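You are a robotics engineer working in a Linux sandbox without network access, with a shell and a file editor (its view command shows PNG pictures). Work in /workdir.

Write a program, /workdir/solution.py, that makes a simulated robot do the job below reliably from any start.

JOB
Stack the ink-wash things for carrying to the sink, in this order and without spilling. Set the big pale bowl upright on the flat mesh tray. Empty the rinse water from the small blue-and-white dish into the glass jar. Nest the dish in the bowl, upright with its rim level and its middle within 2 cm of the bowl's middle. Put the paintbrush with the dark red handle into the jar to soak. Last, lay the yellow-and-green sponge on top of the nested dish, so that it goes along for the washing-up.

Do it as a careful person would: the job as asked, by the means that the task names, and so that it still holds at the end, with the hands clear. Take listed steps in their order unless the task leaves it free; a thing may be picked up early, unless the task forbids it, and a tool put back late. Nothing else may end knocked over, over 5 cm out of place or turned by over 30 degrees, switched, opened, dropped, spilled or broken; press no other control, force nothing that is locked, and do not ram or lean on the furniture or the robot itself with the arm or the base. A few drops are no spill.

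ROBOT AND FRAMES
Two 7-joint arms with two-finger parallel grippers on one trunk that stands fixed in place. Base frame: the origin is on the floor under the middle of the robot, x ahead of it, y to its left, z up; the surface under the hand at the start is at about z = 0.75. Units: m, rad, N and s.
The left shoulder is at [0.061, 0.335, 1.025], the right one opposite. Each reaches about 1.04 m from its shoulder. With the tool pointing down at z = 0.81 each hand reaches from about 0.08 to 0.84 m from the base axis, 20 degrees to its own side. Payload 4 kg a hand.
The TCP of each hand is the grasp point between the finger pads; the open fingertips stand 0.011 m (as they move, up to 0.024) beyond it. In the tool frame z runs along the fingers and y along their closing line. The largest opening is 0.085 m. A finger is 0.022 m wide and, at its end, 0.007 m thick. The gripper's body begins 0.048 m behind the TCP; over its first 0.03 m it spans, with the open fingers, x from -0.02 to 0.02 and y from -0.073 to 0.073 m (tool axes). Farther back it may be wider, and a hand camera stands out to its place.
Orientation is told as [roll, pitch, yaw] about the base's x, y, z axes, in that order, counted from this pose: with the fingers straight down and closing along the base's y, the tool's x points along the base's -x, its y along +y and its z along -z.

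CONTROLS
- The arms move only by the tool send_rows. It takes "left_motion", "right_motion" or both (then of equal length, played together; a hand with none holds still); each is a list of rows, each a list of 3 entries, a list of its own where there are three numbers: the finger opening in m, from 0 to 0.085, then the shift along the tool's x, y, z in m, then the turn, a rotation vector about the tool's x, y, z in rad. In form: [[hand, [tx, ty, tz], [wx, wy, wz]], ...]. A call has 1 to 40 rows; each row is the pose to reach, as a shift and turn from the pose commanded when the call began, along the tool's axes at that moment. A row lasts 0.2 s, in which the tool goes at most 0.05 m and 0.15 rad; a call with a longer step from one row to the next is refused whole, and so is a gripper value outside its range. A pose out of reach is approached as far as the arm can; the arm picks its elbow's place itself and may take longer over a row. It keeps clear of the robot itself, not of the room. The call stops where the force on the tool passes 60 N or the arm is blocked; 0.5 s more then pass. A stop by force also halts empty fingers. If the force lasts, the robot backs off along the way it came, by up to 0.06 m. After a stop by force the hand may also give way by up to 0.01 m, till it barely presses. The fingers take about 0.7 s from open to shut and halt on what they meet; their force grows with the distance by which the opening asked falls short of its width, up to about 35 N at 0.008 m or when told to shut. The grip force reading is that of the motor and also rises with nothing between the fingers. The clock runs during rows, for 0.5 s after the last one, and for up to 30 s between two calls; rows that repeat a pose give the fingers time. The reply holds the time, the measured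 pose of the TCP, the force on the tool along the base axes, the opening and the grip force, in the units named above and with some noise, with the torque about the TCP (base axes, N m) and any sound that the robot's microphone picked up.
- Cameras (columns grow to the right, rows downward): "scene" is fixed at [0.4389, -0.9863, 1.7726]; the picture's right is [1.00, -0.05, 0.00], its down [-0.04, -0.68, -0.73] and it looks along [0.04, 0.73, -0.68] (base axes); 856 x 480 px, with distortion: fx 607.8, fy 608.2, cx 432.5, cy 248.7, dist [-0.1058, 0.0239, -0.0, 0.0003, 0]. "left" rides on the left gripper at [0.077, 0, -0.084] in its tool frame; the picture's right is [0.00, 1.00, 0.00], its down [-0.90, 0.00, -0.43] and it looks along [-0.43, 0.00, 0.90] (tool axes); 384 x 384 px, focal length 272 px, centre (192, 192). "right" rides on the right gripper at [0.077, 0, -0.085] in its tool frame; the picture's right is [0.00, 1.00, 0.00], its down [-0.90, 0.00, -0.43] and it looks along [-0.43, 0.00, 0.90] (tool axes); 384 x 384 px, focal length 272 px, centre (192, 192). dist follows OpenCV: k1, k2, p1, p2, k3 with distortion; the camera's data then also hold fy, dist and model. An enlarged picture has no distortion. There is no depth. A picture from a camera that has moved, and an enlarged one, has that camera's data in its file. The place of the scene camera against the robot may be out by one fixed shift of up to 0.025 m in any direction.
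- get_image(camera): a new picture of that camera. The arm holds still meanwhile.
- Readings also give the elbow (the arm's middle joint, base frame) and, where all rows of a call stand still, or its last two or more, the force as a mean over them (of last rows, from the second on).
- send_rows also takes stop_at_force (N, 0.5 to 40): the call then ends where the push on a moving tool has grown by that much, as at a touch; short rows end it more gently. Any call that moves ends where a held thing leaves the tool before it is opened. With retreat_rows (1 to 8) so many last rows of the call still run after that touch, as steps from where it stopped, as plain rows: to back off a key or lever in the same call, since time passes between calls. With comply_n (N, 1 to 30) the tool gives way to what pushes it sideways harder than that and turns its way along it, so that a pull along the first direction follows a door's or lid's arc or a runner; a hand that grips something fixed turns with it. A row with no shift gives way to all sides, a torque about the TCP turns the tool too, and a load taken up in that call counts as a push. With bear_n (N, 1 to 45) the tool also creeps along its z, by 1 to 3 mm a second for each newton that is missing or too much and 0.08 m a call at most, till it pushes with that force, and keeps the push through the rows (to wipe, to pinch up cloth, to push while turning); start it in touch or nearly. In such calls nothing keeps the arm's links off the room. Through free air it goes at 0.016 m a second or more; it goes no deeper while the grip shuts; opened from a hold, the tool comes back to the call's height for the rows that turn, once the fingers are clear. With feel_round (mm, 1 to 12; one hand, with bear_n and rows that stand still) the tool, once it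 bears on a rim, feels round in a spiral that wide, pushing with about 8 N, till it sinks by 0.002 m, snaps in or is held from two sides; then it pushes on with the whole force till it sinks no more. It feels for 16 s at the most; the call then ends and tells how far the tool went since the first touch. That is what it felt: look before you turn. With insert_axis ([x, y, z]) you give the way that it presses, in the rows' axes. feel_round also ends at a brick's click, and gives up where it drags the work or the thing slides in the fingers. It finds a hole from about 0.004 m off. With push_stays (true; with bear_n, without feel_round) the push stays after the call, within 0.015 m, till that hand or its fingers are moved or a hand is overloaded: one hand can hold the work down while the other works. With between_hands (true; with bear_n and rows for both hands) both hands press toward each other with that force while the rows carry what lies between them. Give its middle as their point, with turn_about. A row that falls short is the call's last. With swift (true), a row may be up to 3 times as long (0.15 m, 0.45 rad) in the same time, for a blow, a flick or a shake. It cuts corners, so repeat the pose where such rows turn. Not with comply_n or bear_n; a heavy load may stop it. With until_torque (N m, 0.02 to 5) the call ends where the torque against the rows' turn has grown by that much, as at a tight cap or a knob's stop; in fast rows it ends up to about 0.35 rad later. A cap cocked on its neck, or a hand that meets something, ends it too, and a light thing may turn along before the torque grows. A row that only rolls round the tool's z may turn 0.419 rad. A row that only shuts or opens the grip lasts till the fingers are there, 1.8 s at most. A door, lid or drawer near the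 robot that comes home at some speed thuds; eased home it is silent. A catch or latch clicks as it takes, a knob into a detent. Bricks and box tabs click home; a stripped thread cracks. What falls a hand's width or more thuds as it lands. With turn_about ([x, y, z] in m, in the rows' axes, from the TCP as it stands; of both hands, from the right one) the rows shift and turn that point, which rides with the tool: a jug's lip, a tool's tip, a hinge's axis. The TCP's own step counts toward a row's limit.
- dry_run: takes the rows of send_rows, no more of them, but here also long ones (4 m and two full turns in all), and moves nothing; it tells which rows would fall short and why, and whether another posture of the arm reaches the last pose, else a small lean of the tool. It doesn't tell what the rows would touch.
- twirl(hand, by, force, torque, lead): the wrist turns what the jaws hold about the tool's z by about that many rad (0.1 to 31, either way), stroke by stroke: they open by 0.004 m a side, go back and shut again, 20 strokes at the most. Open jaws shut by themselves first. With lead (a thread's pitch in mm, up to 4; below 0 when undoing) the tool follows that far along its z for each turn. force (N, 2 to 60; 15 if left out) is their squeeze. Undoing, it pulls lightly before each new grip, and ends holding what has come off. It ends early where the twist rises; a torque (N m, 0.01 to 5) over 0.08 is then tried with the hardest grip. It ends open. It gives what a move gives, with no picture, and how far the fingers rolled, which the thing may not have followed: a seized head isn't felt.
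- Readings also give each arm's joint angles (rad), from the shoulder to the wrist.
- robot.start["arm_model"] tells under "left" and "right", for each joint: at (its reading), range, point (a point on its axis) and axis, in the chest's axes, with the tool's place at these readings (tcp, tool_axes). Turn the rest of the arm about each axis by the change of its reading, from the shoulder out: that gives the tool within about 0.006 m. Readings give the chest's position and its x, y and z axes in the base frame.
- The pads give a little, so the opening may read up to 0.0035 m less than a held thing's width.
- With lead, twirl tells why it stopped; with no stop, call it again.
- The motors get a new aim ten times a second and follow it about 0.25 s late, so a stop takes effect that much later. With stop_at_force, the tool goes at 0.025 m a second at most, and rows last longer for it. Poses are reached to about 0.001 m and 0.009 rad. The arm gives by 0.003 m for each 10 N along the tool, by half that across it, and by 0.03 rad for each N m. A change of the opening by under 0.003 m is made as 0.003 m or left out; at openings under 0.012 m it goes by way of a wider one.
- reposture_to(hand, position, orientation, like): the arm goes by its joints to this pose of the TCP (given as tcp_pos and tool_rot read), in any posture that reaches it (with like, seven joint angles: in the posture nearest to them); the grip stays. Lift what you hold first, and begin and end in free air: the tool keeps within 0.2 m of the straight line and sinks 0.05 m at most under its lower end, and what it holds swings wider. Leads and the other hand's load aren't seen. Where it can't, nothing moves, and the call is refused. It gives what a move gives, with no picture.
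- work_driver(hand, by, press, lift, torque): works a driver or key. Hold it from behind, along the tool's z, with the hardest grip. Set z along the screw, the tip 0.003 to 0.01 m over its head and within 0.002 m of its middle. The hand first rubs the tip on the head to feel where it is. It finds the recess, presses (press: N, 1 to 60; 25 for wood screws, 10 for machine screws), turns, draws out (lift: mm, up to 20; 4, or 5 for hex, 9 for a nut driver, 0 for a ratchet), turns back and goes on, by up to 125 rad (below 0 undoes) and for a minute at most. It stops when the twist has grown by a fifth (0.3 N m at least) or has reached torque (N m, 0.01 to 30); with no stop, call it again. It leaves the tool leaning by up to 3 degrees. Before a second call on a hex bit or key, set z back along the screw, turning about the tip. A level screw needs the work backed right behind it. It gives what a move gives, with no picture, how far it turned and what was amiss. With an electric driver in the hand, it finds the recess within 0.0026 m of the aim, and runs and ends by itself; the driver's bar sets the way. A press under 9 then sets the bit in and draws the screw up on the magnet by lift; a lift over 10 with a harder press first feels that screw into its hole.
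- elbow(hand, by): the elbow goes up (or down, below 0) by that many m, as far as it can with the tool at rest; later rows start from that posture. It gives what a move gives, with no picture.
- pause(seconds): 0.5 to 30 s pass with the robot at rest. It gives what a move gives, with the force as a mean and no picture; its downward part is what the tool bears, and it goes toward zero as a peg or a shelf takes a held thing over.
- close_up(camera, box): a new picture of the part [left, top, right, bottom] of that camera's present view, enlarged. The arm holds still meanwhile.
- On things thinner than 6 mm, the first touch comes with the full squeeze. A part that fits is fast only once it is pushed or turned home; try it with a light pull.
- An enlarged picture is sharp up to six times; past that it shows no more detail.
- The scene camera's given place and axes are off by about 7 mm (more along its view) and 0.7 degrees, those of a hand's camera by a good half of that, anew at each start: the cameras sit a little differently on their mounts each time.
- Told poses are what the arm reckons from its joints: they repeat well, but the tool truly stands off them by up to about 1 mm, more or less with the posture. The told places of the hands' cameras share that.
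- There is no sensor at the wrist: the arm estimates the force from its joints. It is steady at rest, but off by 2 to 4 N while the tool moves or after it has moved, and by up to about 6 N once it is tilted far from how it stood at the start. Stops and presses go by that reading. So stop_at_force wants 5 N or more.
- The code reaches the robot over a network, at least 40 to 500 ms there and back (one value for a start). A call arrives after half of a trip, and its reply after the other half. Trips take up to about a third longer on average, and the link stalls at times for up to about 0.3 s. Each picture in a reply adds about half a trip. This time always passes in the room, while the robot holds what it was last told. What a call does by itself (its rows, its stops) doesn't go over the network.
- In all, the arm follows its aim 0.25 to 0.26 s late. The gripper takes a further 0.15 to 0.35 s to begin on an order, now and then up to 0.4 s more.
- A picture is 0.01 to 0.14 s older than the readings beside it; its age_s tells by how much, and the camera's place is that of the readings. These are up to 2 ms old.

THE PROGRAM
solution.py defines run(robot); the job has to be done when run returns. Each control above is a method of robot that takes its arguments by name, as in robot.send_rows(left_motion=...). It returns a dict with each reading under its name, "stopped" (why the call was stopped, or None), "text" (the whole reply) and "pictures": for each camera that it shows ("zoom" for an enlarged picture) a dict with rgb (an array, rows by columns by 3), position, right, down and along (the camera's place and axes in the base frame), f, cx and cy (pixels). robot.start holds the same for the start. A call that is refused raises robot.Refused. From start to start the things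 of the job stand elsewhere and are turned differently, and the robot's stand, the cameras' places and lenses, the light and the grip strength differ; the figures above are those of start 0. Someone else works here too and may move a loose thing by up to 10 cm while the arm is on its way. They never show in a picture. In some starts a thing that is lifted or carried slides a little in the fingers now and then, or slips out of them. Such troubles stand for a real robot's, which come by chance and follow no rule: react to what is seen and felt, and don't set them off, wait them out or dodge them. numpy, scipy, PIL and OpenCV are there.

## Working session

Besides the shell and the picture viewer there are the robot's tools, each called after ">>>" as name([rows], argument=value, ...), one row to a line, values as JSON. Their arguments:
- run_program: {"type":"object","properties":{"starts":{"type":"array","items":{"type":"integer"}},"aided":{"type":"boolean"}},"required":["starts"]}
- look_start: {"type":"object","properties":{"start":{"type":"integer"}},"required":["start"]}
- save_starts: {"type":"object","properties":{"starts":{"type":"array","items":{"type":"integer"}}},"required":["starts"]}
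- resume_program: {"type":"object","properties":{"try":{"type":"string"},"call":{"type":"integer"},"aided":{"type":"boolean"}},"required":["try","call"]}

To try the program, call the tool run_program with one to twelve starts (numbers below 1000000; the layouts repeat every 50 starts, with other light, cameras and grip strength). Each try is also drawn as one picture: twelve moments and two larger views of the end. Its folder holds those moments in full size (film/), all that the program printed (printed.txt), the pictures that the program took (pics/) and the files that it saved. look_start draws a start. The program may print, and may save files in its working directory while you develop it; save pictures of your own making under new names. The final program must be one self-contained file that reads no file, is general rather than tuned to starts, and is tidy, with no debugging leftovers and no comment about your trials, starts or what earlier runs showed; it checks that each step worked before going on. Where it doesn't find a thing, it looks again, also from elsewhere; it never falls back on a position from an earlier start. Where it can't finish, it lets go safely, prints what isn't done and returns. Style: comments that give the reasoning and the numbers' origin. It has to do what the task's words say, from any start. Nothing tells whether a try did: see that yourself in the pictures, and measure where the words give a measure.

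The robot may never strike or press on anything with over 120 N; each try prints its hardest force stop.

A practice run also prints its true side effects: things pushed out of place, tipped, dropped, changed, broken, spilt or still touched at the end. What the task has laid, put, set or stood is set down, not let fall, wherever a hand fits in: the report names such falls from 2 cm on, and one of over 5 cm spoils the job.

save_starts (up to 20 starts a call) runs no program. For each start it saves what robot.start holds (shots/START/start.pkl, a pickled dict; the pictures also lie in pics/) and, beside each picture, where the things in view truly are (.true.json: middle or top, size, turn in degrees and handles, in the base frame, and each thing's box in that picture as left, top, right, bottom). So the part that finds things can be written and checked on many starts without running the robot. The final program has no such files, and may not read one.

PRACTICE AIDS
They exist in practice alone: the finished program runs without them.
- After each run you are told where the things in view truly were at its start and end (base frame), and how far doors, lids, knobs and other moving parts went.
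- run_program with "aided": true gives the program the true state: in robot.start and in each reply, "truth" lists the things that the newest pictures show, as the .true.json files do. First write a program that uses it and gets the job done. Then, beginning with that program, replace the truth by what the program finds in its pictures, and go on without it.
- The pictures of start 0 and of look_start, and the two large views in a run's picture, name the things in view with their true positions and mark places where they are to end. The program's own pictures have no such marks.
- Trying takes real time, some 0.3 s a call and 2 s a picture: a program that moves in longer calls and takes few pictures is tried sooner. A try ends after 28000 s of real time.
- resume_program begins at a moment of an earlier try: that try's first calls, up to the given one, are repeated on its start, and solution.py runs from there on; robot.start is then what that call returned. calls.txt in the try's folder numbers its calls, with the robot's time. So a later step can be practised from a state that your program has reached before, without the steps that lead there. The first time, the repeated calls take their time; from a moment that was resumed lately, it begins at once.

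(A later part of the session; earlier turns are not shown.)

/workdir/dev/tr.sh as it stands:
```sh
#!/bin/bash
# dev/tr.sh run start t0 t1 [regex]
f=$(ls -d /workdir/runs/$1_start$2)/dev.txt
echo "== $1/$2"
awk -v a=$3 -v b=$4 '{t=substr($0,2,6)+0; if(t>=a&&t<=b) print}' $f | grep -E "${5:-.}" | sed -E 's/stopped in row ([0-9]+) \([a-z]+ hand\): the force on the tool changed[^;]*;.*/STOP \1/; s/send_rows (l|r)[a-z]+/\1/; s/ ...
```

>>> run_program(starts=[7,0,1,4,6,16,17,18,19], aided=true)

```text
start 7: the program ran to its end; ended at 524 s after 246 calls; force stops 0; side effects: none; picture: runs/025_start7/film.png
truly, at the start (base frame, m): water bowl middle [0.472, 0.124, 0.775], turned -80.0 degrees; mesh tray middle [0.505, 0.441, 0.758], turned -175.0 degrees; ink dish middle [0.464, -0.177, 0.763], turned 150.0 degrees; water jar middle [0.54, -0.335, 0.797], turned 63.0 degrees; water bowl top [0.472, 0.124, 0.754], turned -80.0 degrees; wash brush middle [0.899, -0.145, 0.754], turned -89.0 degrees; sponge middle [0.746, -0.323, 0.766]
truly, at the end (base frame, m): water bowl middle [0.505, 0.439, 0.792], turned -19.0 degrees; mesh tray middle [0.505, 0.441, 0.758], turned -175.0 degrees; ink dish middle [0.505, 0.439, 0.784], turned -108.0 degrees; water jar middle [0.54, -0.335, 0.797], turned 63.0 degrees; wash brush middle [0.535, -0.355, 0.836], turned 76.0 degrees; sponge middle [0.505, 0.438, 0.813]; rubber stamp middle [0.79, -0.56, 0.839], turned -84.0 degrees; flower page middle [0.732, 0.323, 0.764], turned to -0.0 degrees (shut 0.0, open 184.0); sketchbook middle [0.726, 0.322, 0.761], turned -124.0 degrees; sketchbook cover middle [0.73, 0.319, 0.751], turned to -0.0 degrees (shut 0.0, open 90.0)
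truly, parts that move: flower page turns from 0 (shut) to 184 (open) degrees: -0 at the start, -0 to -0 on the way, -0 at the end; sketchbook cover turns from 0 (shut) to 90 (open) degrees: -0 at the start, -0 to -0 on the way, -0 at the end; ink pad lid turns from 0 (shut) to 150 (open) degrees: 150 at the start, 150 to 150 on the way, 150 at the end
280s Trouble: something is in the way of the brush
313s Trouble: something is in the way of the brush
524s All done.

start 0: the program ran to its end; ended at 438 s after 197 calls; force stops 0; side effects: none; picture: runs/025_start0/film.png
truly, at the start (base frame, m): water bowl middle [0.405, 0.157, 0.775], turned -136.0 degrees; mesh tray middle [0.432, 0.429, 0.758], turned -35.0 degrees; ink dish middle [0.424, -0.107, 0.763], turned 48.0 degrees; water jar middle [0.462, -0.244, 0.797], turned 64.0 degrees; water bowl top [0.405, 0.157, 0.754], turned -136.0 degrees; wash brush middle [0.558, -0.168, 0.754], turned -83.0 degrees; sponge middle [0.75, -0.266, 0.766]; list card middle [0.655, 0.035, 0.751], turned -95.0 degrees
truly, at the end (base frame, m): water bowl middle [0.431, 0.428, 0.792], turned -75.0 degrees; mesh tray middle [0.432, 0.429, 0.758], turned -35.0 degrees; ink dish middle [0.431, 0.429, 0.784], turned 103.0 degrees; water jar middle [0.462, -0.244, 0.797], turned 64.0 degrees; sponge middle [0.429, 0.429, 0.813]; rubber stamp middle [0.79, -0.56, 0.839], turned -84.0 degrees; flower page middle [0.732, 0.323, 0.764], turned to -0.0 degrees (shut 0.0, open 184.0); sketchbook middle [0.726, 0.322, 0.761], turned -124.0 degrees; sketchbook cover middle [0.73, 0.319, 0.751], turned to -0.0 degrees (shut 0.0, open 90.0); eraser middle [0.67, 0.715, 0.756], turned -18.0 degrees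; case of medium leads middle [0.762, 0.621, 0.753], turned -54.0 degrees
truly, parts that move: flower page turns from 0 (shut) to 184 (open) degrees: -0 at the start, -0 to -0 on the way, -0 at the end; sketchbook cover turns from 0 (shut) to 90 (open) degrees: -0 at the start, -0 to -0 on the way, -0 at the end; highlighter button slides from 0 (shut) to 12 (open) mm: -0 at the start, -0 to -0 on the way, -0 at the end
280s Trouble: the brush has met something on its way into the jar
299s Trouble: the brush has met something on its way into the jar
316s Trouble: the brush has met something on its way into the jar
438s All done.

start 1: the program ran to its end; ended at 379 s after 168 calls; force stops 0; side effects: none; picture: runs/025_start1/film.png
truly, at the start (base frame, m): water bowl middle [0.36, 0.243, 0.775], turned 83.0 degrees; mesh tray middle [0.387, 0.526, 0.758], turned 176.0 degrees; ink dish middle [0.491, -0.133, 0.763], turned -159.0 degrees; water jar middle [0.357, -0.257, 0.797], turned 175.0 degrees; water bowl top [0.36, 0.243, 0.754], turned 83.0 degrees; wash brush middle [0.7, -0.163, 0.754], turned 6.0 degrees; sponge middle [0.63, -0.257, 0.766]
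truly, at the end (base frame, m): water bowl middle [0.386, 0.526, 0.792], turned 157.0 degrees; mesh tray middle [0.387, 0.526, 0.758], turned 176.0 degrees; ink dish middle [0.386, 0.526, 0.784], turned -39.0 degrees; water jar middle [0.357, -0.257, 0.797], turned 175.0 degrees; wash brush middle [0.345, -0.24, 0.836], turned -59.0 degrees; sponge middle [0.384, 0.525, 0.813]; rubber stamp middle [0.74, -0.51, 0.839], turned -84.0 degrees; flower page middle [0.682, 0.373, 0.764], turned to -0.0 degrees (shut 0.0, open 184.0); sketchbook middle [0.676, 0.372, 0.761], turned -124.0 degrees; pink ink brush pen middle [0.754, 0.353, 0.769], turned 24.0 degrees; ink pad middle [0.764, -0.65, 0.807], turned -90.0 degrees
truly, parts that move: flower page turns from 0 (shut) to 184 (open) degrees: -0 at the start, -0 to -0 on the way, -0 at the end; sketchbook cover turns from 0 (shut) to 90 (open) degrees: -0 at the start, -0 to -0 on the way, -0 at the end; fern page turns from 0 (shut) to 184 (open) degrees: -0 at the start, -0 to -0 on the way, -0 at the end
379s All done.

start 4: the program ran to its end; ended at 475 s after 224 calls; force stops 0; side effects: none; picture: runs/025_start4/film.png
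truly, at the start (base frame, m): water bowl middle [0.355, 0.032, 0.775], turned 101.0 degrees; mesh tray middle [0.299, 0.281, 0.758], turned 31.0 degrees; ink dish middle [0.298, -0.348, 0.763], turned -13.0 degrees; water jar middle [0.575, -0.252, 0.797], turned -53.0 degrees; water bowl top [0.355, 0.032, 0.754], turned 101.0 degrees; wash brush middle [0.484, -0.279, 0.754], turned -101.0 degrees; sponge middle [0.813, -0.263, 0.766]; list card middle [0.555, 0.035, 0.751], turned -95.0 degrees; swatch card middle [0.675, 0.055, 0.751], turned -86.0 degrees; wash card middle [0.565, -0.12, 0.751], turned -88.0 degrees; mixing tile middle [0.678, -0.115, 0.753], turned -93.0 degrees; ruler middle [0.758, -0.04, 0.751], turned -91.0 degrees; pen cap middle [0.728, 0.238, 0.757], turned 24.0 degrees
truly, at the end (base frame, m): water bowl middle [0.302, 0.283, 0.792], turned 99.0 degrees; mesh tray middle [0.299, 0.281, 0.758], turned 31.0 degrees; ink dish middle [0.299, 0.28, 0.784], turned -4.0 degrees; water jar middle [0.579, -0.254, 0.797], turned -51.0 degrees; wash brush middle [0.585, -0.234, 0.836], turned -105.0 degrees; sponge middle [0.298, 0.281, 0.813]; rubber stamp middle [0.69, -0.56, 0.839], turned -84.0 degrees; flower page middle [0.632, 0.323, 0.764], turned to -0.0 degrees (shut 0.0, open 184.0); sketchbook middle [0.625, 0.322, 0.761], turned -124.0 degrees; sketchbook cover middle [0.63, 0.319, 0.751], turned to -0.0 degrees (shut 0.0, open 90.0); case of medium leads middle [0.662, 0.621, 0.753], turned -54.0 degrees; highlighter button middle [0.698, 0.573, 0.757], slid to -0.0 (shut 0.0, open 0.012); eraser middle [0.57, 0.715, 0.756], turned -18.0 degrees; pink ink brush pen middle [0.704, 0.303, 0.769], turned 24.0 degrees; mechanical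 pencil middle [0.737, 0.591, 0.754], turned -97.0 degrees; highlighter middle [0.763, 0.549, 0.756], turned -107.0 degrees
truly, parts that move: flower page turns from 0 (shut) to 184 (open) degrees: -0 at the start, -0 to -0 on the way, -0 at the end; sketchbook cover turns from 0 (shut) to 90 (open) degrees: -0 at the start, -0 to -0 on the way, -0 at the end; highlighter button slides from 0 (shut) to 12 (open) mm: -0 at the start, -0 to -0 on the way, -0 at the end; fern page turns from 0 (shut) to 184 (open) degrees: -0 at the start, -0 to -0 on the way, -0 at the end
199s Trouble: the dish is no longer where it was
284s Trouble: the fingers missed the brush
312s Trouble: the fingers missed the brush
475s All done.

start 6: the program ran to its end; ended at 437 s after 171 calls; force stops 0; side effects: none; picture: runs/025_start6/film.png
truly, at the start (base frame, m): water bowl middle [0.408, 0.007, 0.775], turned 27.0 degrees; mesh tray middle [0.516, 0.211, 0.758], turned -105.0 degrees; ink dish middle [0.497, -0.226, 0.763], turned -3.0 degrees; water jar middle [0.42, -0.391, 0.797], turned 178.0 degrees; water bowl top [0.408, 0.007, 0.754], turned 27.0 degrees; wash brush middle [0.674, -0.364, 0.754], turned -75.0 degrees; sponge middle [0.777, -0.37, 0.766]
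truly, at the end (base frame, m): water bowl middle [0.517, 0.213, 0.792], turned -33.0 degrees; mesh tray middle [0.516, 0.211, 0.758], turned -105.0 degrees; ink dish middle [0.517, 0.214, 0.784], turned 43.0 degrees; water jar middle [0.42, -0.391, 0.797], turned 178.0 degrees; wash brush middle [0.426, -0.371, 0.836], turned -106.0 degrees; sponge middle [0.516, 0.213, 0.813]; rubber stamp middle [0.79, -0.61, 0.839], turned -84.0 degrees; flower page middle [0.732, 0.273, 0.764], turned to -0.0 degrees (shut 0.0, open 184.0); sketchbook middle [0.726, 0.272, 0.761], turned -124.0 degrees; sketchbook cover middle [0.73, 0.269, 0.751], turned to -0.0 degrees (shut 0.0, open 90.0)
truly, parts that move: flower page turns from 0 (shut) to 184 (open) degrees: -0 at the start, -0 to -0 on the way, -0 at the end; sketchbook cover turns from 0 (shut) to 90 (open) degrees: -0 at the start, -0 to -0 on the way, -0 at the end; fern page turns from 0 (shut) to 184 (open) degrees: -0 at the start, -0 to -0 on the way, -0 at the end; ink pad lid turns from 0 (shut) to 150 (open) degrees: 150 at the start, 150 to 150 on the way, 150 at the end
437s All done.

start 16: the program ran to its end; ended at 491 s after 218 calls; force stops 0; side effects: none; picture: runs/025_start16/film.png
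truly, at the start (base frame, m): water bowl middle [0.376, 0.068, 0.775], turned 145.0 degrees; mesh tray middle [0.321, 0.521, 0.758], turned 5.0 degrees; ink dish middle [0.473, -0.135, 0.763], turned 99.0 degrees; water jar middle [0.437, -0.317, 0.797], turned 123.0 degrees; water bowl top [0.376, 0.068, 0.754], turned 145.0 degrees; wash brush middle [0.722, -0.251, 0.754], turned -156.0 degrees; sponge middle [0.561, -0.286, 0.766]; list card middle [0.555, 0.035, 0.751], turned -95.0 degrees; wash card middle [0.565, -0.12, 0.751], turned -88.0 degrees; swatch card middle [0.675, 0.055, 0.751], turned -86.0 degrees; mixing tile middle [0.678, -0.115, 0.753], turned -93.0 degrees
truly, at the end (base frame, m): water bowl middle [0.319, 0.523, 0.792], turned -121.0 degrees; mesh tray middle [0.321, 0.521, 0.758], turned 5.0 degrees; ink dish middle [0.318, 0.523, 0.784], turned 162.0 degrees; water jar middle [0.437, -0.317, 0.797], turned 123.0 degrees; wash brush middle [0.45, -0.301, 0.836], turned -123.0 degrees; sponge middle [0.318, 0.522, 0.813]; rubber stamp middle [0.69, -0.56, 0.839], turned -84.0 degrees; flower page middle [0.632, 0.323, 0.764], turned to -0.0 degrees (shut 0.0, open 184.0); sketchbook middle [0.626, 0.322, 0.761], turned -124.0 degrees; pink ink brush pen middle [0.704, 0.303, 0.769], turned 24.0 degrees; ink pad middle [0.714, -0.7, 0.807], turned -90.0 degrees; medium fineliner middle [0.775, 0.325, 0.755], turned -171.0 degrees; ink pad lid middle [0.786, -0.7, 0.831], turned to 150.0 degrees (shut 0.0, open 150.0); pen cap middle [0.728, 0.238, 0.757], turned 24.0 degrees
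truly, parts that move: flower page turns from 0 (shut) to 184 (open) degrees: -0 at the start, -0 to -0 on the way, -0 at the end; sketchbook cover turns from 0 (shut) to 90 (open) degrees: -0 at the start, -0 to -0 on the way, -0 at the end; ink pad lid turns from 0 (shut) to 150 (open) degrees: 150 at the start, 150 to 150 on the way, 150 at the end; fern page turns from 0 (shut) to 184 (open) degrees: -0 at the start, -0 to -0 on the way, -0 at the end
323s Trouble: the brush is not in the right hand
491s All done.

start 17: the program ran to its end; ended at 425 s after 174 calls; force stops 0; side effects: none; picture: runs/025_start17/film.png
truly, at the start (base frame, m): water bowl middle [0.495, 0.047, 0.775], turned 95.0 degrees; mesh tray middle [0.476, 0.442, 0.758], turned -49.0 degrees; ink dish middle [0.425, -0.253, 0.763], turned -51.0 degrees; water jar middle [0.514, -0.387, 0.797], turned 67.0 degrees; water bowl top [0.495, 0.047, 0.754], turned 95.0 degrees; wash brush middle [0.599, -0.217, 0.754], turned -88.0 degrees; sponge middle [0.754, -0.305, 0.766]; list card middle [0.655, -0.015, 0.751], turned -95.0 degrees; swatch card middle [0.775, 0.005, 0.751], turned -86.0 degrees; wash card middle [0.665, -0.17, 0.751], turned -88.0 degrees; flower page middle [0.732, 0.273, 0.764], turned to -0.0 degrees (shut 0.0, open 184.0); sketchbook middle [0.726, 0.272, 0.761], turned -124.0 degrees
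truly, at the end (base frame, m): water bowl middle [0.474, 0.445, 0.792], turned 122.0 degrees; mesh tray middle [0.476, 0.442, 0.758], turned -49.0 degrees; ink dish middle [0.473, 0.445, 0.784], turned -171.0 degrees; water jar middle [0.514, -0.387, 0.797], turned 67.0 degrees; wash brush middle [0.507, -0.406, 0.836], turned 73.0 degrees; sponge middle [0.475, 0.444, 0.813]; eraser middle [0.67, 0.665, 0.756], turned -18.0 degrees; case of medium leads middle [0.762, 0.571, 0.753], turned -54.0 degrees; flower page middle [0.732, 0.273, 0.764], turned to -0.0 degrees (shut 0.0, open 184.0); sketchbook middle [0.726, 0.272, 0.761], turned -124.0 degrees; sketchbook cover middle [0.73, 0.269, 0.751], turned to -0.0 degrees (shut 0.0, open 90.0); highlighter button middle [0.798, 0.523, 0.757], slid to -0.0 (shut 0.0, open 0.012); soft drawing pencil middle [0.695, 0.724, 0.753], turned -95.0 degrees
truly, parts that move: flower page turns from 0 (shut) to 184 (open) degrees: -0 at the start, -0 to -0 on the way, -0 at the end; sketchbook cover turns from 0 (shut) to 90 (open) degrees: -0 at the start, -0 to -0 on the way, -0 at the end; highlighter button slides from 0 (shut) to 12 (open) mm: -0 at the start, -0 to -0 on the way, -0 at the end
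425s All done.

start 18: the program ran to its end; ended at 393 s after 172 calls; force stops 0; side effects: none; picture: runs/025_start18/film.png
truly, at the start (base frame, m): water bowl middle [0.384, 0.139, 0.775], turned 180.0 degrees; mesh tray middle [0.454, 0.333, 0.758], turned -24.0 degrees; ink dish middle [0.452, -0.046, 0.763], turned -150.0 degrees; water jar middle [0.371, -0.243, 0.797], turned 28.0 degrees; water bowl top [0.384, 0.139, 0.754], turned 180.0 degrees; wash brush middle [0.517, -0.222, 0.754], turned -126.0 degrees; sponge middle [0.745, -0.287, 0.766]
truly, at the end (base frame, m): water bowl middle [0.453, 0.338, 0.792], turned -123.0 degrees; mesh tray middle [0.454, 0.333, 0.758], turned -24.0 degrees; ink dish middle [0.454, 0.341, 0.784], turned -101.0 degrees; water jar middle [0.371, -0.243, 0.797], turned 28.0 degrees; wash brush middle [0.366, -0.223, 0.836], turned -76.0 degrees; sponge middle [0.447, 0.339, 0.813]; rubber stamp middle [0.74, -0.51, 0.839], turned -84.0 degrees; flower page middle [0.682, 0.373, 0.764], turned to -0.0 degrees (shut 0.0, open 184.0); sketchbook middle [0.676, 0.372, 0.761], turned -124.0 degrees; sketchbook cover middle [0.68, 0.369, 0.751], turned to -0.0 degrees (shut 0.0, open 90.0); pink ink brush pen middle [0.754, 0.353, 0.769], turned 24.0 degrees; ink pad middle [0.764, -0.65, 0.807], turned -90.0 degrees
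truly, parts that move: flower page turns from 0 (shut) to 184 (open) degrees: -0 at the start, -0 to -0 on the way, -0 at the end; sketchbook cover turns from 0 (shut) to 90 (open) degrees: -0 at the start, -0 to -0 on the way, -0 at the end; fern page turns from 0 (shut) to 184 (open) degrees: -0 at the start, -0 to -0 on the way, -0 at the end
393s All done.

start 19: the program ran to its end; ended at 374 s after 169 calls; force stops 0; side effects: none; picture: runs/025_start19/film.png
truly, at the start (base frame, m): water bowl middle [0.439, 0.227, 0.775], turned 106.0 degrees; mesh tray middle [0.394, 0.457, 0.758], turned 169.0 degrees; ink dish middle [0.368, 0.0, 0.763], turned 140.0 degrees; water jar middle [0.366, -0.176, 0.797], turned 160.0 degrees; water bowl top [0.439, 0.227, 0.754], turned 106.0 degrees; wash brush middle [0.456, -0.213, 0.754], turned 80.0 degrees; sponge middle [0.849, -0.269, 0.766]
truly, at the end (base frame, m): water bowl middle [0.396, 0.451, 0.792], turned 171.0 degrees; mesh tray middle [0.394, 0.457, 0.758], turned 169.0 degrees; ink dish middle [0.396, 0.451, 0.784], turned -161.0 degrees; water jar middle [0.366, -0.176, 0.797], turned 160.0 degrees; wash brush middle [0.378, -0.192, 0.836], turned 123.0 degrees; sponge middle [0.397, 0.45, 0.813]; rubber stamp middle [0.74, -0.51, 0.839], turned -84.0 degrees; flower page middle [0.682, 0.373, 0.764], turned to -0.0 degrees (shut 0.0, open 184.0); sketchbook middle [0.676, 0.372, 0.761], turned -124.0 degrees; sketchbook cover middle [0.68, 0.369, 0.751], turned to -0.0 degrees (shut 0.0, open 90.0); pink ink brush pen middle [0.754, 0.353, 0.769], turned 24.0 degrees; ink pad middle [0.764, -0.65, 0.807], turned -90.0 degrees; case of medium leads middle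 [0.713, 0.671, 0.753], turned -54.0 degrees; eraser middle [0.62, 0.765, 0.756], turned -18.0 degrees
truly, parts that move: flower page turns from 0 (shut) to 184 (open) degrees: -0 at the start, -0 to -0 on the way, -0 at the end; sketchbook cover turns from 0 (shut) to 90 (open) degrees: -0 at the start, -0 to -0 on the way, -0 at the end; fern page turns from 0 (shut) to 184 (open) degrees: -0 at the start, -0 to -0 on the way, -0 at the end
374s All done.
```

```bash
cd /workdir; W=230 dev/tr.sh 025 0 245 385 "PRINT|STOP|stopped|load|confirm|> |fit|chose" | head -70; W=230 dev/tr.sh 025 7 235 345 "PRINT|stopped|confirm|> |fit|chose" | head -50
```

```text
== 025/0
[252.4 c110] #36 fit brush m0.98 s1.00 [0.558 -0.168 0.755] tilt 1.1 err [-0.4 -0. 1.4] tt 0
[252.4 c110] chose 13 of 27 cost 0.00 strain [0.058 0.067] crowd [0.0, 0.0] J [0.53 0.9 0. 1.42 0.28 0.95 -2.16]
[254.2 c112] #37 confirm brush m0.99 s0.91 [0.558 -0.167 0.754] tilt 0.0 err [-0.2 0.5 0.] tt 0
[261.9 c115] r 7 [0.552 -0.121 0.777] J [0.67 0.9 0.26 1.42 0.03 0.93 -1.97] op 0.014 F [2.0, 1.8, 2.0] STOP 5
[266.8 c119] > bring right jar 
[266.8 c119] chose 17 of 24 cost 0.00 strain [0.018 0.017 0.003 0.] crowd [0.0, 0.0, 0.0, 0.0] J [-0.36 0.59 0. 2.11 -1.16 1. -0.53]
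[270.9 c121] #39 confirm jar m0.99 s0.76 [0.461 -0.246 0.846] tilt 0.9 err [-0.8 -0.9 2.3] tt 0
[277.9 c124] r 25 [0.471 -0.208 0.994] J [-0.19 0.36 0.16 2.03 -1.08 1.17 -0.82] op 0.0081 F [3.0, -1.3, 1.1] STOP 12
[280.4 c125] PRINT Trouble: the brush has met something on its way into the jar
[280.4 c125] > recover 
[281.6 c127] > soak_brush
[281.6 c127] > take right brush
[281.6 c127] > bring right jar 
[281.6 c127] chose 20 of 24 cost 0.00 strain [0.012 0. 0. 0.] crowd [0.0, 0.0, 0.0, 0.0] J [-0.21 0.81 0. 1.56 -0.62 1.48 -0.55]
[286.5 c129] #41 confirm jar m1.00 s0.76 [0.462 -0.246 0.846] tilt 0.9 err [0.1 -1.3 2.2] tt 0
[294.7 c132] r 25 [0.444 -0.213 0.971] J [-0.16 0.66 0.04 1.55 -0.65 1.6 -0.64] op 0.0081 F [2.7, -2.9, -0.9] STOP 18
[298.9 c133] PRINT Trouble: the brush has met something on its way into the jar
[298.9 c133] > recover 
[300.1 c135] > soak_brush
[300.1 c135] > take right brush
[300.1 c135] > bring right jar 
[300.1 c135] chose 20 of 24 cost 0.00 strain [0.011 0. 0. 0.] crowd [0.0, 0.0, 0.0, 0.0] J [-0.21 0.81 0. 1.56 -0.62 1.48 -0.55]
[304.0 c137] #43 confirm jar m1.00 s0.75 [0.463 -0.246 0.846] tilt 0.9 err [0.5 -1.1 2.2] tt 0
[312.1 c140] r 25 [0.444 -0.213 0.971] J [-0.16 0.67 0.04 1.55 -0.65 1.61 -0.64] op 0.0081 F [2.5, -1.6, -1.9] STOP 18
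[316.3 c141] PRINT Trouble: the brush has met something on its way into the jar
[316.3 c141] > recover 
[317.4 c143] > soak_brush
[317.4 c143] > take right brush
[317.4 c143] > bring right jar 
[317.4 c143] chose 20 of 24 cost 0.00 strain [0.011 0. 0. 0.] crowd [0.0, 0.0, 0.0, 0.0] J [-0.21 0.81 0. 1.56 -0.62 1.48 -0.55]
[321.4 c145] #45 confirm jar m0.99 s0.76 [0.462 -0.246 0.846] tilt 0.9 err [0.4 -1.2 2.2] tt 0
[336.1 c149] r 25 [0.453 -0.228 0.903] J [-0.18 0.8 0.04 1.56 -0.64 1.51 -0.54] op 0.0081 F [0.2, -1.9, 0.4] STOP 22
[339.5 c151] > inspect_jar
[339.5 c151] > locate right jar
[339.5 c151] chose 12 of 144 cost 0.00 strain [0.225 0.147] crowd [0.0, 0.0] J [-0.06 0.11 0. 2.06 -0.23 0.75 0.74]
[349.3 c156] #47 fit jar m0.96 s1.00 [0.463 -0.245 0.845] tilt 0.7 err [1.7 -1.2 1.1] tt 0
[349.3 c156] > lay_sponge
[349.3 c156] > take right sponge
[349.3 c156] > locate right sponge
[349.3 c156] chose 18 of 144 cost 0.00 strain [0. 0.] crowd [0.0, 0.0] J [-0.1 0.88 0. 0.98 -0.24 1.11 0.97]
[355.2 c160] #49 fit sponge m1.00 s1.00 [0.751 -0.267 0.782] tilt 0.5 err [1.2 -0.6 1.7] tt None
[355.2 c160] chose 67 of 90 cost 0.00 strain [0. 0.] crowd [0.0, 0.0] J [0.15 1.08 0. 0.98 0.17 0.94 -0.85]
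[360.4 c162] #50 confirm sponge m1.00 s1.00 [0.75 -0.267 0.78] tilt 0.0 err [0.2 -1.1 0.1] tt None
[368.9 c166] #51 load sponge seen [0.75 -0.268 0.809] tilt 0.1 err [-1.5 -0.9 2.3] tt None true in tool [-0.002 -0. 0.013]
[368.9 c166] > set_aside right 
[368.9 c166] chose 2 of 312 cost 0.00 strain [0.001 0.017] crowd [0.0, 0.0] J [1.01 0.86 0. 1.49 0.16 0.62 -0.61]
[376.7 c168] #52 load sponge seen [0.406 0.157 0.809] tilt 0.1 err [0.2 -1.9 2.2] tt None true in tool [-0.002 -0. 0.013]
[376.7 c168] > set_down right 
[381.7 c170] r 14 [0.405 0.158 0.777] J [1.11 0.86 0.19 1.5 -0.08 0.62 -0.42] op 0.0481 F [0.6, 1.2, 2.7] STOP 14
== 025/7
[238.4 c104] chose 6 of 144 cost 0.00 strain [0.098 0.06] crowd [0.0, 0.0] J [-0.2 0.23 0. 1.89 -0.18 0.78 0.57]
[242.5 c108] #38 fit jar m0.96 s1.00 [0.539 -0.335 0.846] tilt 0.5 err [-0.7 -0.3 2.3] tt 0
[242.5 c108] > locate right brush
[242.5 c108] chose 14 of 144 cost 0.60 strain [0. 0.] crowd [0.0, 0.0] J [0.11 1.03 0. 0.83 -0.18 0.83 0.52]
[249.2 c112] #40 fit brush m0.95 s1.00 [0.899 -0.145 0.753] tilt 6.5 err [0.4 -0.4 -1.3] tt 0
[256.1 c114] r 21 [0.919 -0.202 0.777] J [0.2 1.27 0.19 0.68 -0.27 0.61 0.12] op 0.0 F [-0.3, 1.2, 2.6] STOP 14
[263.2 c116] > take right brush
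[263.2 c116] > locate right brush
[263.2 c116] chose 8 of 144 cost 0.60 strain [0. 0.] crowd [0.0, 0.0] J [0.15 0.99 0. 0.95 -0.06 0.73 0.15]
[267.2 c120] #42 fit brush m0.98 s0.95 [0.897 -0.15 0.754] tilt 12.3 err [1. 1. -0.5] tt 6
[267.2 c120] chose 302 of 312 cost 0.89 strain [0. 0.039] crowd [0.0, 0.0] J [0.05 1.26 0. 0.69 -0.5 0.81 1.22]
[271.3 c122] #43 confirm brush m0.97 s1.00 [0.898 -0.148 0.754] tilt 0.0 err [2. 2.7 0.] tt 6
[279.0 c125] r 7 [0.871 -0.183 0.781] J [-0.04 1.27 -0.29 0.69 -0.17 0.78 1.09] op 0.014 F [-1.5, 1.5, 3.4] STOP 4
[280.1 c126] PRINT Trouble: something is in the way of the brush
[280.1 c126] > recover 
[283.4 c128] > soak_brush
[283.4 c128] > inspect_jar
[283.4 c128] > locate right jar
[283.4 c128] chose 18 of 144 cost 0.00 strain [0.068 0.01] crowd [0.0, 0.0] J [-0.3 0.36 0. 1.69 -0.3 0.98 1.24]
[289.2 c132] #45 fit jar m0.96 s1.00 [0.539 -0.335 0.845] tilt 0.8 err [-0.6 -0.5 1.1] tt 0
[289.2 c132] > locate right brush
[289.2 c132] chose 14 of 144 cost 0.60 strain [0. 0.] crowd [0.0, 0.0] J [0.1 1.03 0. 0.84 -0.18 0.82 0.53]
[295.9 c136] #47 fit brush m0.96 s0.95 [0.893 -0.149 0.754] tilt 10.5 err [0.2 0.6 0.5] tt 1
[295.9 c136] > take right brush
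[295.9 c136] > locate right brush
[295.9 c136] chose 14 of 144 cost 0.60 strain [0. 0.] crowd [0.0, 0.0] J [0.1 1.01 0. 0.87 -0.19 0.81 0.53]
[299.9 c140] #49 fit brush m0.96 s0.95 [0.893 -0.15 0.754] tilt 10.5 err [0.3 0.4 -0.1] tt 1
[299.9 c140] chose 301 of 312 cost 1.11 strain [0.029 0.231] crowd [0.0, 0.2] J [0.02 1.32 0. 0.56 -0.53 0.94 1.41]
[303.9 c142] #50 confirm brush m0.97 s1.00 [0.894 -0.147 0.754] tilt 0.0 err [1.3 2.8 0.] tt 1
[311.8 c145] r 7 [0.873 -0.186 0.781] J [-0.07 1.33 -0.37 0.57 -0.12 0.9 1.28] op 0.014 F [-2.5, -0.8, 3.4] STOP 5
[313.1 c146] PRINT Trouble: something is in the way of the brush
[313.1 c146] > recover 
[316.6 c148] > soak_brush
[316.6 c148] > inspect_jar
[316.6 c148] > locate right jar
[316.6 c148] chose 24 of 144 cost 0.00 strain [0.038 0.] crowd [0.0, 0.0] J [-0.31 0.44 0. 1.57 -0.31 1.09 1.49]
[323.2 c152] #52 fit jar m0.95 s1.00 [0.539 -0.335 0.844] tilt 0.5 err [-0.6 0.6 0.9] tt 0
[323.2 c152] > locate right brush
[323.2 c152] chose 14 of 144 cost 0.60 strain [0. 0.] crowd [0.0, 0.0] J [0.1 1.02 0. 0.87 -0.19 0.81 0.53]
[329.7 c156] #54 fit brush m0.96 s0.94 [0.894 -0.149 0.755] tilt 10.9 err [0.9 0.7 0.8] tt 2
[329.7 c156] > take right brush
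[329.7 c156] > locate right brush
[329.7 c156] chose 14 of 144 cost 0.60 strain [0. 0.] crowd [0.0, 0.0] J [0.1 1.02 0. 0.87 -0.19 0.81 0.53]
[334.0 c160] #56 fit brush m0.97 s0.95 [0.894 -0.149 0.754] tilt 9.9 err [1.1 0.7 -0.1] tt 2
[334.0 c160] chose 301 of 312 cost 1.11 strain [0.04 0.259] crowd [0.0, 0.2] J [0.02 1.33 0. 0.55 -0.53 0.95 1.41]
[338.1 c162] #57 confirm brush m0.97 s1.00 [0.895 -0.147 0.754] tilt 0.0 err [1.9 2.6 0.] tt 2
```

View /workdir/runs/025_start0/film.png

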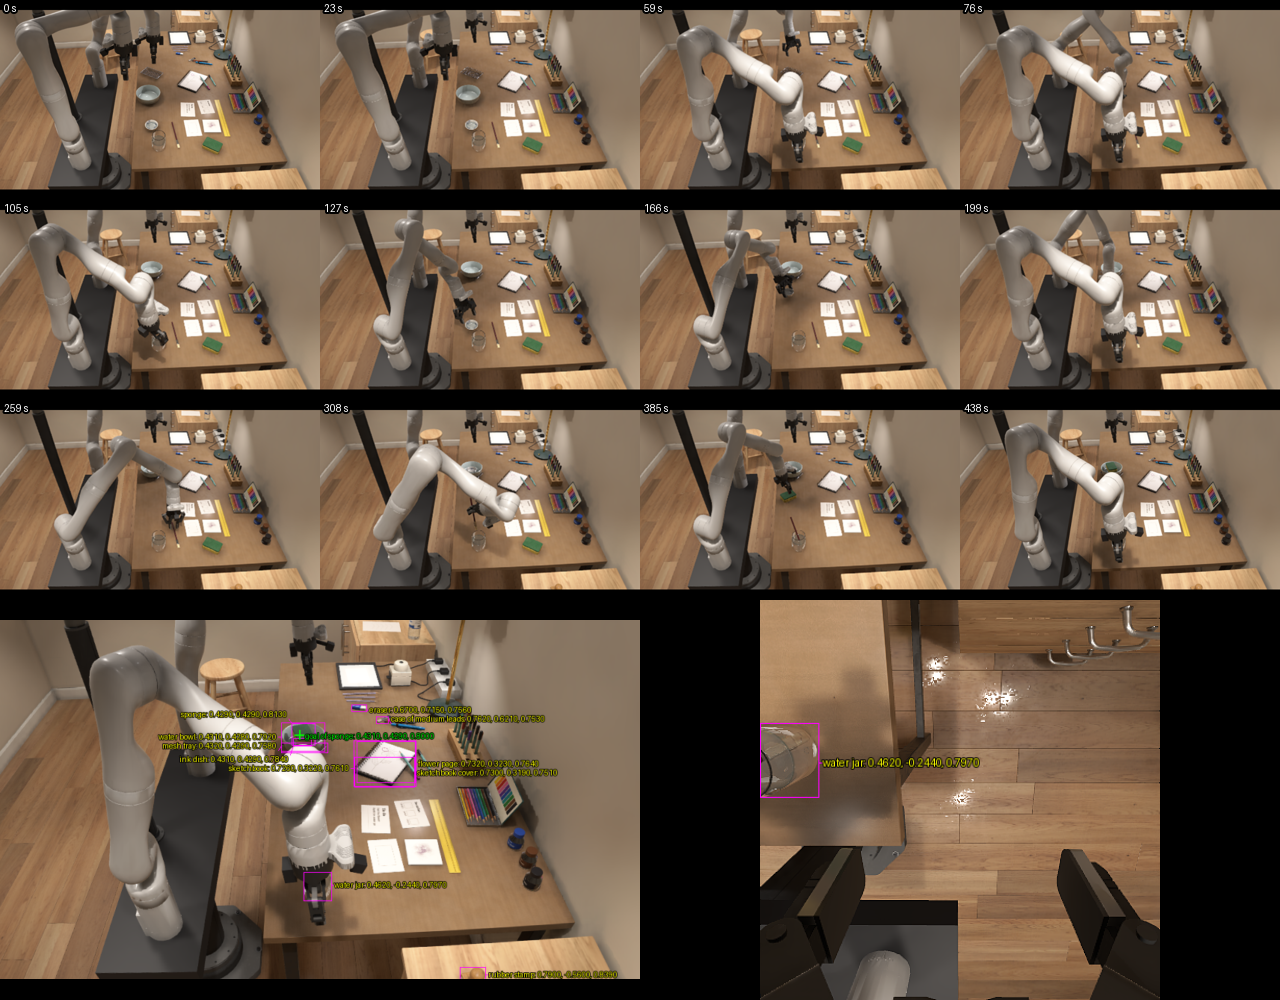

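```bash
cd /workdir; W=200 dev/tr.sh 025 7 249 264 "send_rows|PRINT"; W=200 dev/tr.sh 025 7 338 400 "send_rows|PRINT|> |fit"; W=200 dev/tr.sh 025 4 265 350 "send_rows.*op 0.0[0-3]|PRINT|confirm|fit brush"; W=200 dev/tr.sh 025 16 295 350 "send_rows|PRINT|confirm|fit brush"; python dev/ov.py 4 1 025_start7 -39 -42 -43 -50 -57 -58 -59 -60
```

```text
== 025/7
[249.2 c111] r 5 [0.849 -0.204 0.874] J [0.12 1.03 0.06 0.83 -0.26 0.83 0.56] op 0.0852 F [0.0, -1.8, 0.6]
[252.6 c113] r 13 [0.918 -0.203 0.808] J [0.2 1.23 0.19 0.68 -0.26 0.66 0.13] op 0.0 F [-0.2, 0.7, -0.7]
[256.1 c114] r 21 [0.919 -0.202 0.777] J [0.2 1.27 0.19 0.68 -0.27 0.61 0.12] op 0.0 F [-0.3, 1.2, 2.6] STOP 14
[261.4 c115] r 24 [0.865 -0.211 0.779] J [0.2 1.12 0.13 1.04 -0.27 0.4 0.18] op 0.0 F [2.7, 2.1, 1.2]
[263.2 c116] r 6 [0.874 -0.209 0.829] J [0.21 1.07 0.16 0.98 -0.26 0.52 0.15] op 0.0 F [-0.3, 1.7, 0.0]
== 025/7
[338.1 c161] r 15 [0.857 -0.206 0.815] J [-0.12 1.25 -0.42 0.66 -0.08 0.91 1.27] op 0.03 F [-1.0, 0.3, 2.6]
[342.6 c163] r 19 [0.872 -0.188 0.78] J [-0.08 1.34 -0.41 0.55 -0.07 0.91 1.28] op 0.03 F [-2.1, -1.8, 3.3]
[344.2 c164] r 3 [0.872 -0.185 0.779] J [-0.07 1.34 -0.41 0.55 -0.07 0.91 1.28] op 0.014 F [-2.0, -0.2, 3.9]
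[345.8 c165] r 7 [0.872 -0.185 0.779] J [-0.07 1.34 -0.41 0.55 -0.07 0.92 1.27] op 0.014 F [-0.7, 0.5, 1.7] STOP 5
[347.0 c166] r 3 [0.873 -0.186 0.779] J [-0.07 1.35 -0.41 0.55 -0.07 0.91 1.28] op 0.014 F [-1.1, 1.2, 3.0]
[348.6 c167] r 3 [0.873 -0.186 0.779] J [-0.08 1.34 -0.41 0.55 -0.07 0.91 1.28] op 0.008 F [-1.1, 1.0, 3.4]
[350.5 c168] r 7 [0.873 -0.186 0.809] J [-0.07 1.31 -0.4 0.54 -0.07 0.96 1.25] op 0.008 F [-0.5, 0.0, -1.0]
[350.5 c169] > set_aside right 
[356.0 c170] r 23 [0.763 -0.113 0.816] J [-0.11 1.12 -0.51 1.02 -0.07 0.78 1.44] op 0.008 F [0.6, -1.3, 0.9]
[361.2 c171] r 23 [0.49 0.081 0.807] J [0.1 1.01 -0.71 1.5 0.04 0.63 1.63] op 0.008 F [0.8, -2.1, 3.8]
[363.3 c173] > set_down right 
[364.7 c174] r 3 [0.491 0.08 0.808] J [0.32 0.89 -0.27 1.51 -0.56 0.71 2.08] op 0.008 F [0.4, -4.1, 1.4]
[368.0 c175] r 25 [0.491 0.082 0.779] J [0.31 0.95 -0.29 1.51 -0.56 0.66 2.11] op 0.008 F [1.0, -3.8, 2.9] STOP 14
[369.6 c176] r 3 [0.491 0.082 0.779] J [0.31 0.95 -0.29 1.51 -0.56 0.66 2.11] op 0.0296 F [1.1, -3.3, 4.8]
[371.4 c177] r 6 [0.499 0.05 0.829] J [0.26 0.85 -0.28 1.52 -0.52 0.76 2.09] op 0.0296 F [-1.6, -1.5, 1.8]
[371.4 c177] > take right brush
[371.4 c177] > locate right brush
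[373.7 c178] r 8 [0.476 0.054 0.883] J [0.54 0.79 -0.11 1.26 -0.22 1.16 1.83] op 0.0852 F [-0.3, -2.0, 0.7]
[375.8 c180] r 5 [0.531 0.11 0.883] J [0.58 0.98 -0.1 0.84 -0.2 1.36 1.76] op 0.0852 F [-0.5, -3.7, 1.2]
[375.8 c181] #61 fit brush m0.89 s1.00 [0.474 0.118 0.754] tilt 1.1 err [-0.9 1.6 -0.5] tt 2
[380.4 c182] r 18 [0.503 0.13 0.864] J [0.87 0.78 0.24 1.35 -0.4 0.83 0.74] op 0.0304 F [0.8, -2.3, 1.7]
[385.0 c183] r 20 [0.472 0.15 0.841] J [1.34 0.95 0.77 1.29 -0.5 0.95 -0.64] op 0.0304 F [-0.1, -0.6, 1.1]
[390.9 c185] r 16 [0.446 0.168 0.824] J [1.17 1.08 0.43 0.86 -0.15 1.36 -1.95] op 0.0304 F [-0.2, -2.6, 0.1]
[395.5 c187] r 19 [0.452 0.157 0.781] J [1.16 1.11 0.42 0.94 -0.16 1.23 -1.94] op 0.0304 F [0.3, 0.5, 0.3]
[397.3 c188] r 3 [0.452 0.157 0.781] J [1.16 1.11 0.42 0.94 -0.16 1.23 -1.94] op 0.0144 F [0.6, 0.5, 0.5]
[399.0 c189] r 7 [0.451 0.157 0.777] J [1.16 1.12 0.42 0.94 -0.16 1.23 -1.94] op 0.0144 F [-0.1, 0.4, 1.7] STOP 5
== 025/4
[267.3 c121] r 18 [0.494 -0.27 0.871] J [0.64 0.52 0.67 1.91 -0.42 0.75 -0.58] op 0.03 F [0.3, -0.7, 0.5]
[272.6 c123] r 17 [0.487 -0.238 0.826] J [0.74 0.65 0.75 1.95 -0.64 0.71 -1.39] op 0.03 F [0.6, -1.5, 0.8]
[273.9 c125] #41 confirm brush m0.99 s0.90 [0.485 -0.277 0.754] tilt 0.0 err [0.8 2. 0.] tt 0
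[277.7 c126] r 19 [0.489 -0.237 0.788] J [0.53 0.66 0.44 1.96 -0.48 0.54 -1.55] op 0.03 F [0.5, -0.6, 0.0] STOP 16
[279.2 c127] r 3 [0.489 -0.237 0.789] J [0.53 0.66 0.44 1.96 -0.47 0.54 -1.55] op 0.014 F [0.5, -0.5, 0.2]
[280.8 c128] r 7 [0.49 -0.237 0.783] J [0.52 0.67 0.43 1.96 -0.48 0.52 -1.54] op 0.014 F [-1.5, 1.3, -0.5] STOP 5
[281.9 c129] r 3 [0.489 -0.237 0.783] J [0.52 0.67 0.42 1.97 -0.48 0.52 -1.54] op 0.014 F [-1.3, 1.0, 0.5]
[283.5 c130] PRINT Trouble: the fingers missed the brush
[285.2 c131] r 3 [0.489 -0.238 0.782] J [0.53 0.68 0.43 1.96 -0.48 0.52 -1.54] op 0.03 F [-1.2, 1.0, -1.4]
[286.8 c132] r 5 [0.485 -0.237 0.832] J [0.6 0.57 0.51 1.94 -0.4 0.65 -1.61] op 0.03 F [-0.3, -0.4, -0.7]
[297.8 c141] #45 fit brush m0.99 s0.97 [0.485 -0.278 0.753] tilt 1.0 err [0.7 1.5 -0.7] tt 0
[301.4 c142] r 14 [0.487 -0.237 0.826] J [0.48 0.57 0.35 1.93 -0.26 0.61 -1.74] op 0.03 F [0.8, 0.3, 1.2]
[301.4 c143] #46 confirm brush m0.99 s0.90 [0.485 -0.277 0.754] tilt 0.0 err [1. 1.8 0.] tt 0
[305.9 c144] r 19 [0.49 -0.237 0.783] J [0.44 0.66 0.29 1.96 -0.32 0.49 -1.7] op 0.03 F [-1.9, -0.9, 2.1]
[307.5 c145] r 3 [0.49 -0.237 0.782] J [0.44 0.66 0.29 1.96 -0.32 0.49 -1.7] op 0.014 F [0.1, -0.8, 1.2]
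[308.9 c146] r 7 [0.49 -0.237 0.78] J [0.44 0.66 0.29 1.96 -0.32 0.48 -1.69] op 0.014 F [-1.2, -0.7, 1.0] STOP 4
[310.0 c147] r 3 [0.49 -0.237 0.779] J [0.44 0.66 0.29 1.96 -0.32 0.47 -1.69] op 0.0143 F [-1.3, -1.1, 2.0]
[311.6 c148] PRINT Trouble: the fingers missed the brush
[313.5 c149] r 3 [0.491 -0.238 0.781] J [0.44 0.66 0.29 1.96 -0.32 0.48 -1.69] op 0.03 F [-1.3, 0.7, -0.4]
[315.1 c150] r 5 [0.487 -0.237 0.828] J [0.48 0.56 0.35 1.94 -0.28 0.6 -1.73] op 0.03 F [-0.8, -1.5, 0.1]
[324.4 c158] #50 fit brush m1.00 s0.97 [0.486 -0.279 0.754] tilt 0.7 err [0.6 0.4 -0.4] tt 12
[328.1 c159] r 14 [0.487 -0.238 0.826] J [0.48 0.57 0.36 1.93 -0.28 0.62 -1.72] op 0.03 F [-0.8, -1.1, 0.9]
[328.1 c160] #51 confirm brush m1.00 s0.90 [0.486 -0.278 0.754] tilt 0.0 err [0.8 0.7 0.] tt 12
[332.6 c161] r 19 [0.491 -0.239 0.783] J [0.44 0.66 0.31 1.96 -0.34 0.48 -1.67] op 0.0305 F [0.2, 0.5, 2.3]
[334.1 c162] r 3 [0.491 -0.239 0.782] J [0.44 0.66 0.31 1.96 -0.34 0.48 -1.67] op 0.0143 F [0.5, -0.5, 0.4]
[335.7 c163] r 7 [0.491 -0.238 0.777] J [0.44 0.67 0.3 1.97 -0.34 0.47 -1.67] op 0.014 F [-2.1, -0.4, 0.5] STOP 5
[336.8 c164] r 3 [0.491 -0.239 0.777] J [0.44 0.67 0.3 1.97 -0.34 0.46 -1.67] op 0.0143 F [-2.1, 0.4, 2.2]
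[338.4 c165] r 3 [0.491 -0.239 0.776] J [0.44 0.67 0.3 1.96 -0.34 0.47 -1.66] op 0.0081 F [-1.7, 0.1, 2.3]
[340.3 c166] r 7 [0.491 -0.239 0.808] J [0.47 0.61 0.34 1.94 -0.31 0.56 -1.69] op 0.0081 F [-0.9, -0.1, -1.2]
[344.0 c168] r 15 [0.582 -0.235 0.942] J [0.18 0.5 0.27 1.63 -0.57 0.94 -1.47] op 0.0081 F [-0.7, -0.7, -0.3]
[344.0 c169] #53 confirm jar m0.98 s0.75 [0.579 -0.255 0.844] tilt 1.8 err [-0.5 -1.7 0.6] tt 0
[348.0 c171] r 16 [0.588 -0.219 1.006] J [-0.36 0.62 -0.02 1.78 -1.27 1.24 -0.76] op 0.0081 F [0.0, -1.2, 2.6]
== 025/16
[295.8 c130] r 18 [0.41 0.055 0.864] J [1.15 0.6 0.44 1.74 -0.33 0.69 0.13] op 0.03 F [2.1, -2.3, -1.2]
[300.4 c131] r 20 [0.394 0.084 0.843] J [1.37 0.84 0.79 1.48 -0.55 1.07 -1.04] op 0.03 F [0.9, -2.6, 1.1]
[306.5 c133] r 17 [0.379 0.109 0.827] J [1.13 0.81 0.38 1.42 -0.35 1.01 -2.24] op 0.03 F [1.4, -2.0, 0.3]
[306.5 c134] #44 confirm brush m0.92 s0.88 [0.376 0.07 0.754] tilt 0.0 err [-1. 1.9 0.] tt 1
[311.3 c135] r 19 [0.378 0.11 0.781] J [1.12 0.87 0.35 1.47 -0.38 0.9 -2.2] op 0.03 F [0.7, -1.9, 0.6]
[312.9 c136] r 3 [0.378 0.11 0.782] J [1.12 0.87 0.35 1.47 -0.38 0.9 -2.2] op 0.014 F [0.6, -1.9, 0.6]
[314.8 c137] r 7 [0.378 0.109 0.774] J [1.12 0.88 0.35 1.47 -0.38 0.89 -2.2] op 0.014 F [-0.4, -4.2, 0.5] STOP 6
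[316.0 c138] r 3 [0.378 0.11 0.774] J [1.12 0.88 0.35 1.47 -0.38 0.88 -2.2] op 0.014 F [-0.1, -5.3, 3.7]
[317.9 c139] r 3 [0.379 0.11 0.774] J [1.12 0.88 0.35 1.47 -0.38 0.88 -2.2] op 0.008 F [1.1, -3.1, 3.6]
[319.9 c140] r 7 [0.377 0.11 0.805] J [1.13 0.83 0.36 1.45 -0.37 0.95 -2.22] op 0.008 F [1.0, -1.6, 0.1]
[322.9 c142] r 31 [0.4 -0.015 0.819] J [0.9 0.63 0.33 1.84 -0.47 0.7 -1.99] op 0.0 F [1.8, -0.2, 0.1] stopped in row 11 (right hand): the held thing left the tool; the commanded pose is now the measur
[322.9 c142] PRINT Trouble: the brush is not in the right hand
[324.7 c143] r 3 [0.4 -0.015 0.819] J [0.9 0.63 0.33 1.84 -0.47 0.7 -2.] op 0.03 F [1.0, -1.4, -0.8]
[326.6 c144] r 6 [0.402 -0.021 0.868] J [0.92 0.54 0.38 1.8 -0.41 0.82 -2.04] op 0.03 F [0.9, -0.2, -0.3]
[329.8 c145] r 12 [0.478 -0.267 0.972] J [0.74 0.43 0.58 1.66 0.04 1.17 -1.78] op 0.0853 F [-0.2, -0.9, -0.4]
[333.3 c148] r 5 [0.398 -0.268 0.973] J [0.67 0.24 0.32 1.88 0.21 1.14 -2.03] op 0.0853 F [0.2, -3.0, -1.0]
[338.4 c150] r 17 [0.367 0.01 0.883] J [1.02 0.53 -0. 1.76 0.38 0.88 -1.79] op 0.0853 F [1.7, -1.7, -0.9]
[340.5 c152] r 4 [0.367 0.049 0.881] J [1.05 0.59 -0.01 1.65 0.36 0.93 -1.8] op 0.0853 F [1.6, -2.7, -0.6]
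[342.7 c154] r 5 [0.326 -0.02 0.883] J [1.08 0.45 0.01 1.92 0.38 0.83 -1.86] op 0.0853 F [1.6, -1.8, -1.6]
[342.7 c155] #50 fit brush m0.96 s1.00 [0.39 -0.013 0.752] tilt 1.8 err [-1.2 1. -1.8] tt 0
[347.7 c156] r 19 [0.399 0.026 0.826] J [0.86 0.69 0.11 1.63 -0.13 0.85 -2.38] op 0.03 F [0.5, -0.9, -0.8]
[347.7 c157] #51 confirm brush m0.94 s0.88 [0.391 -0.012 0.754] tilt 0.0 err [-0.5 1.5 0.] tt 0
```

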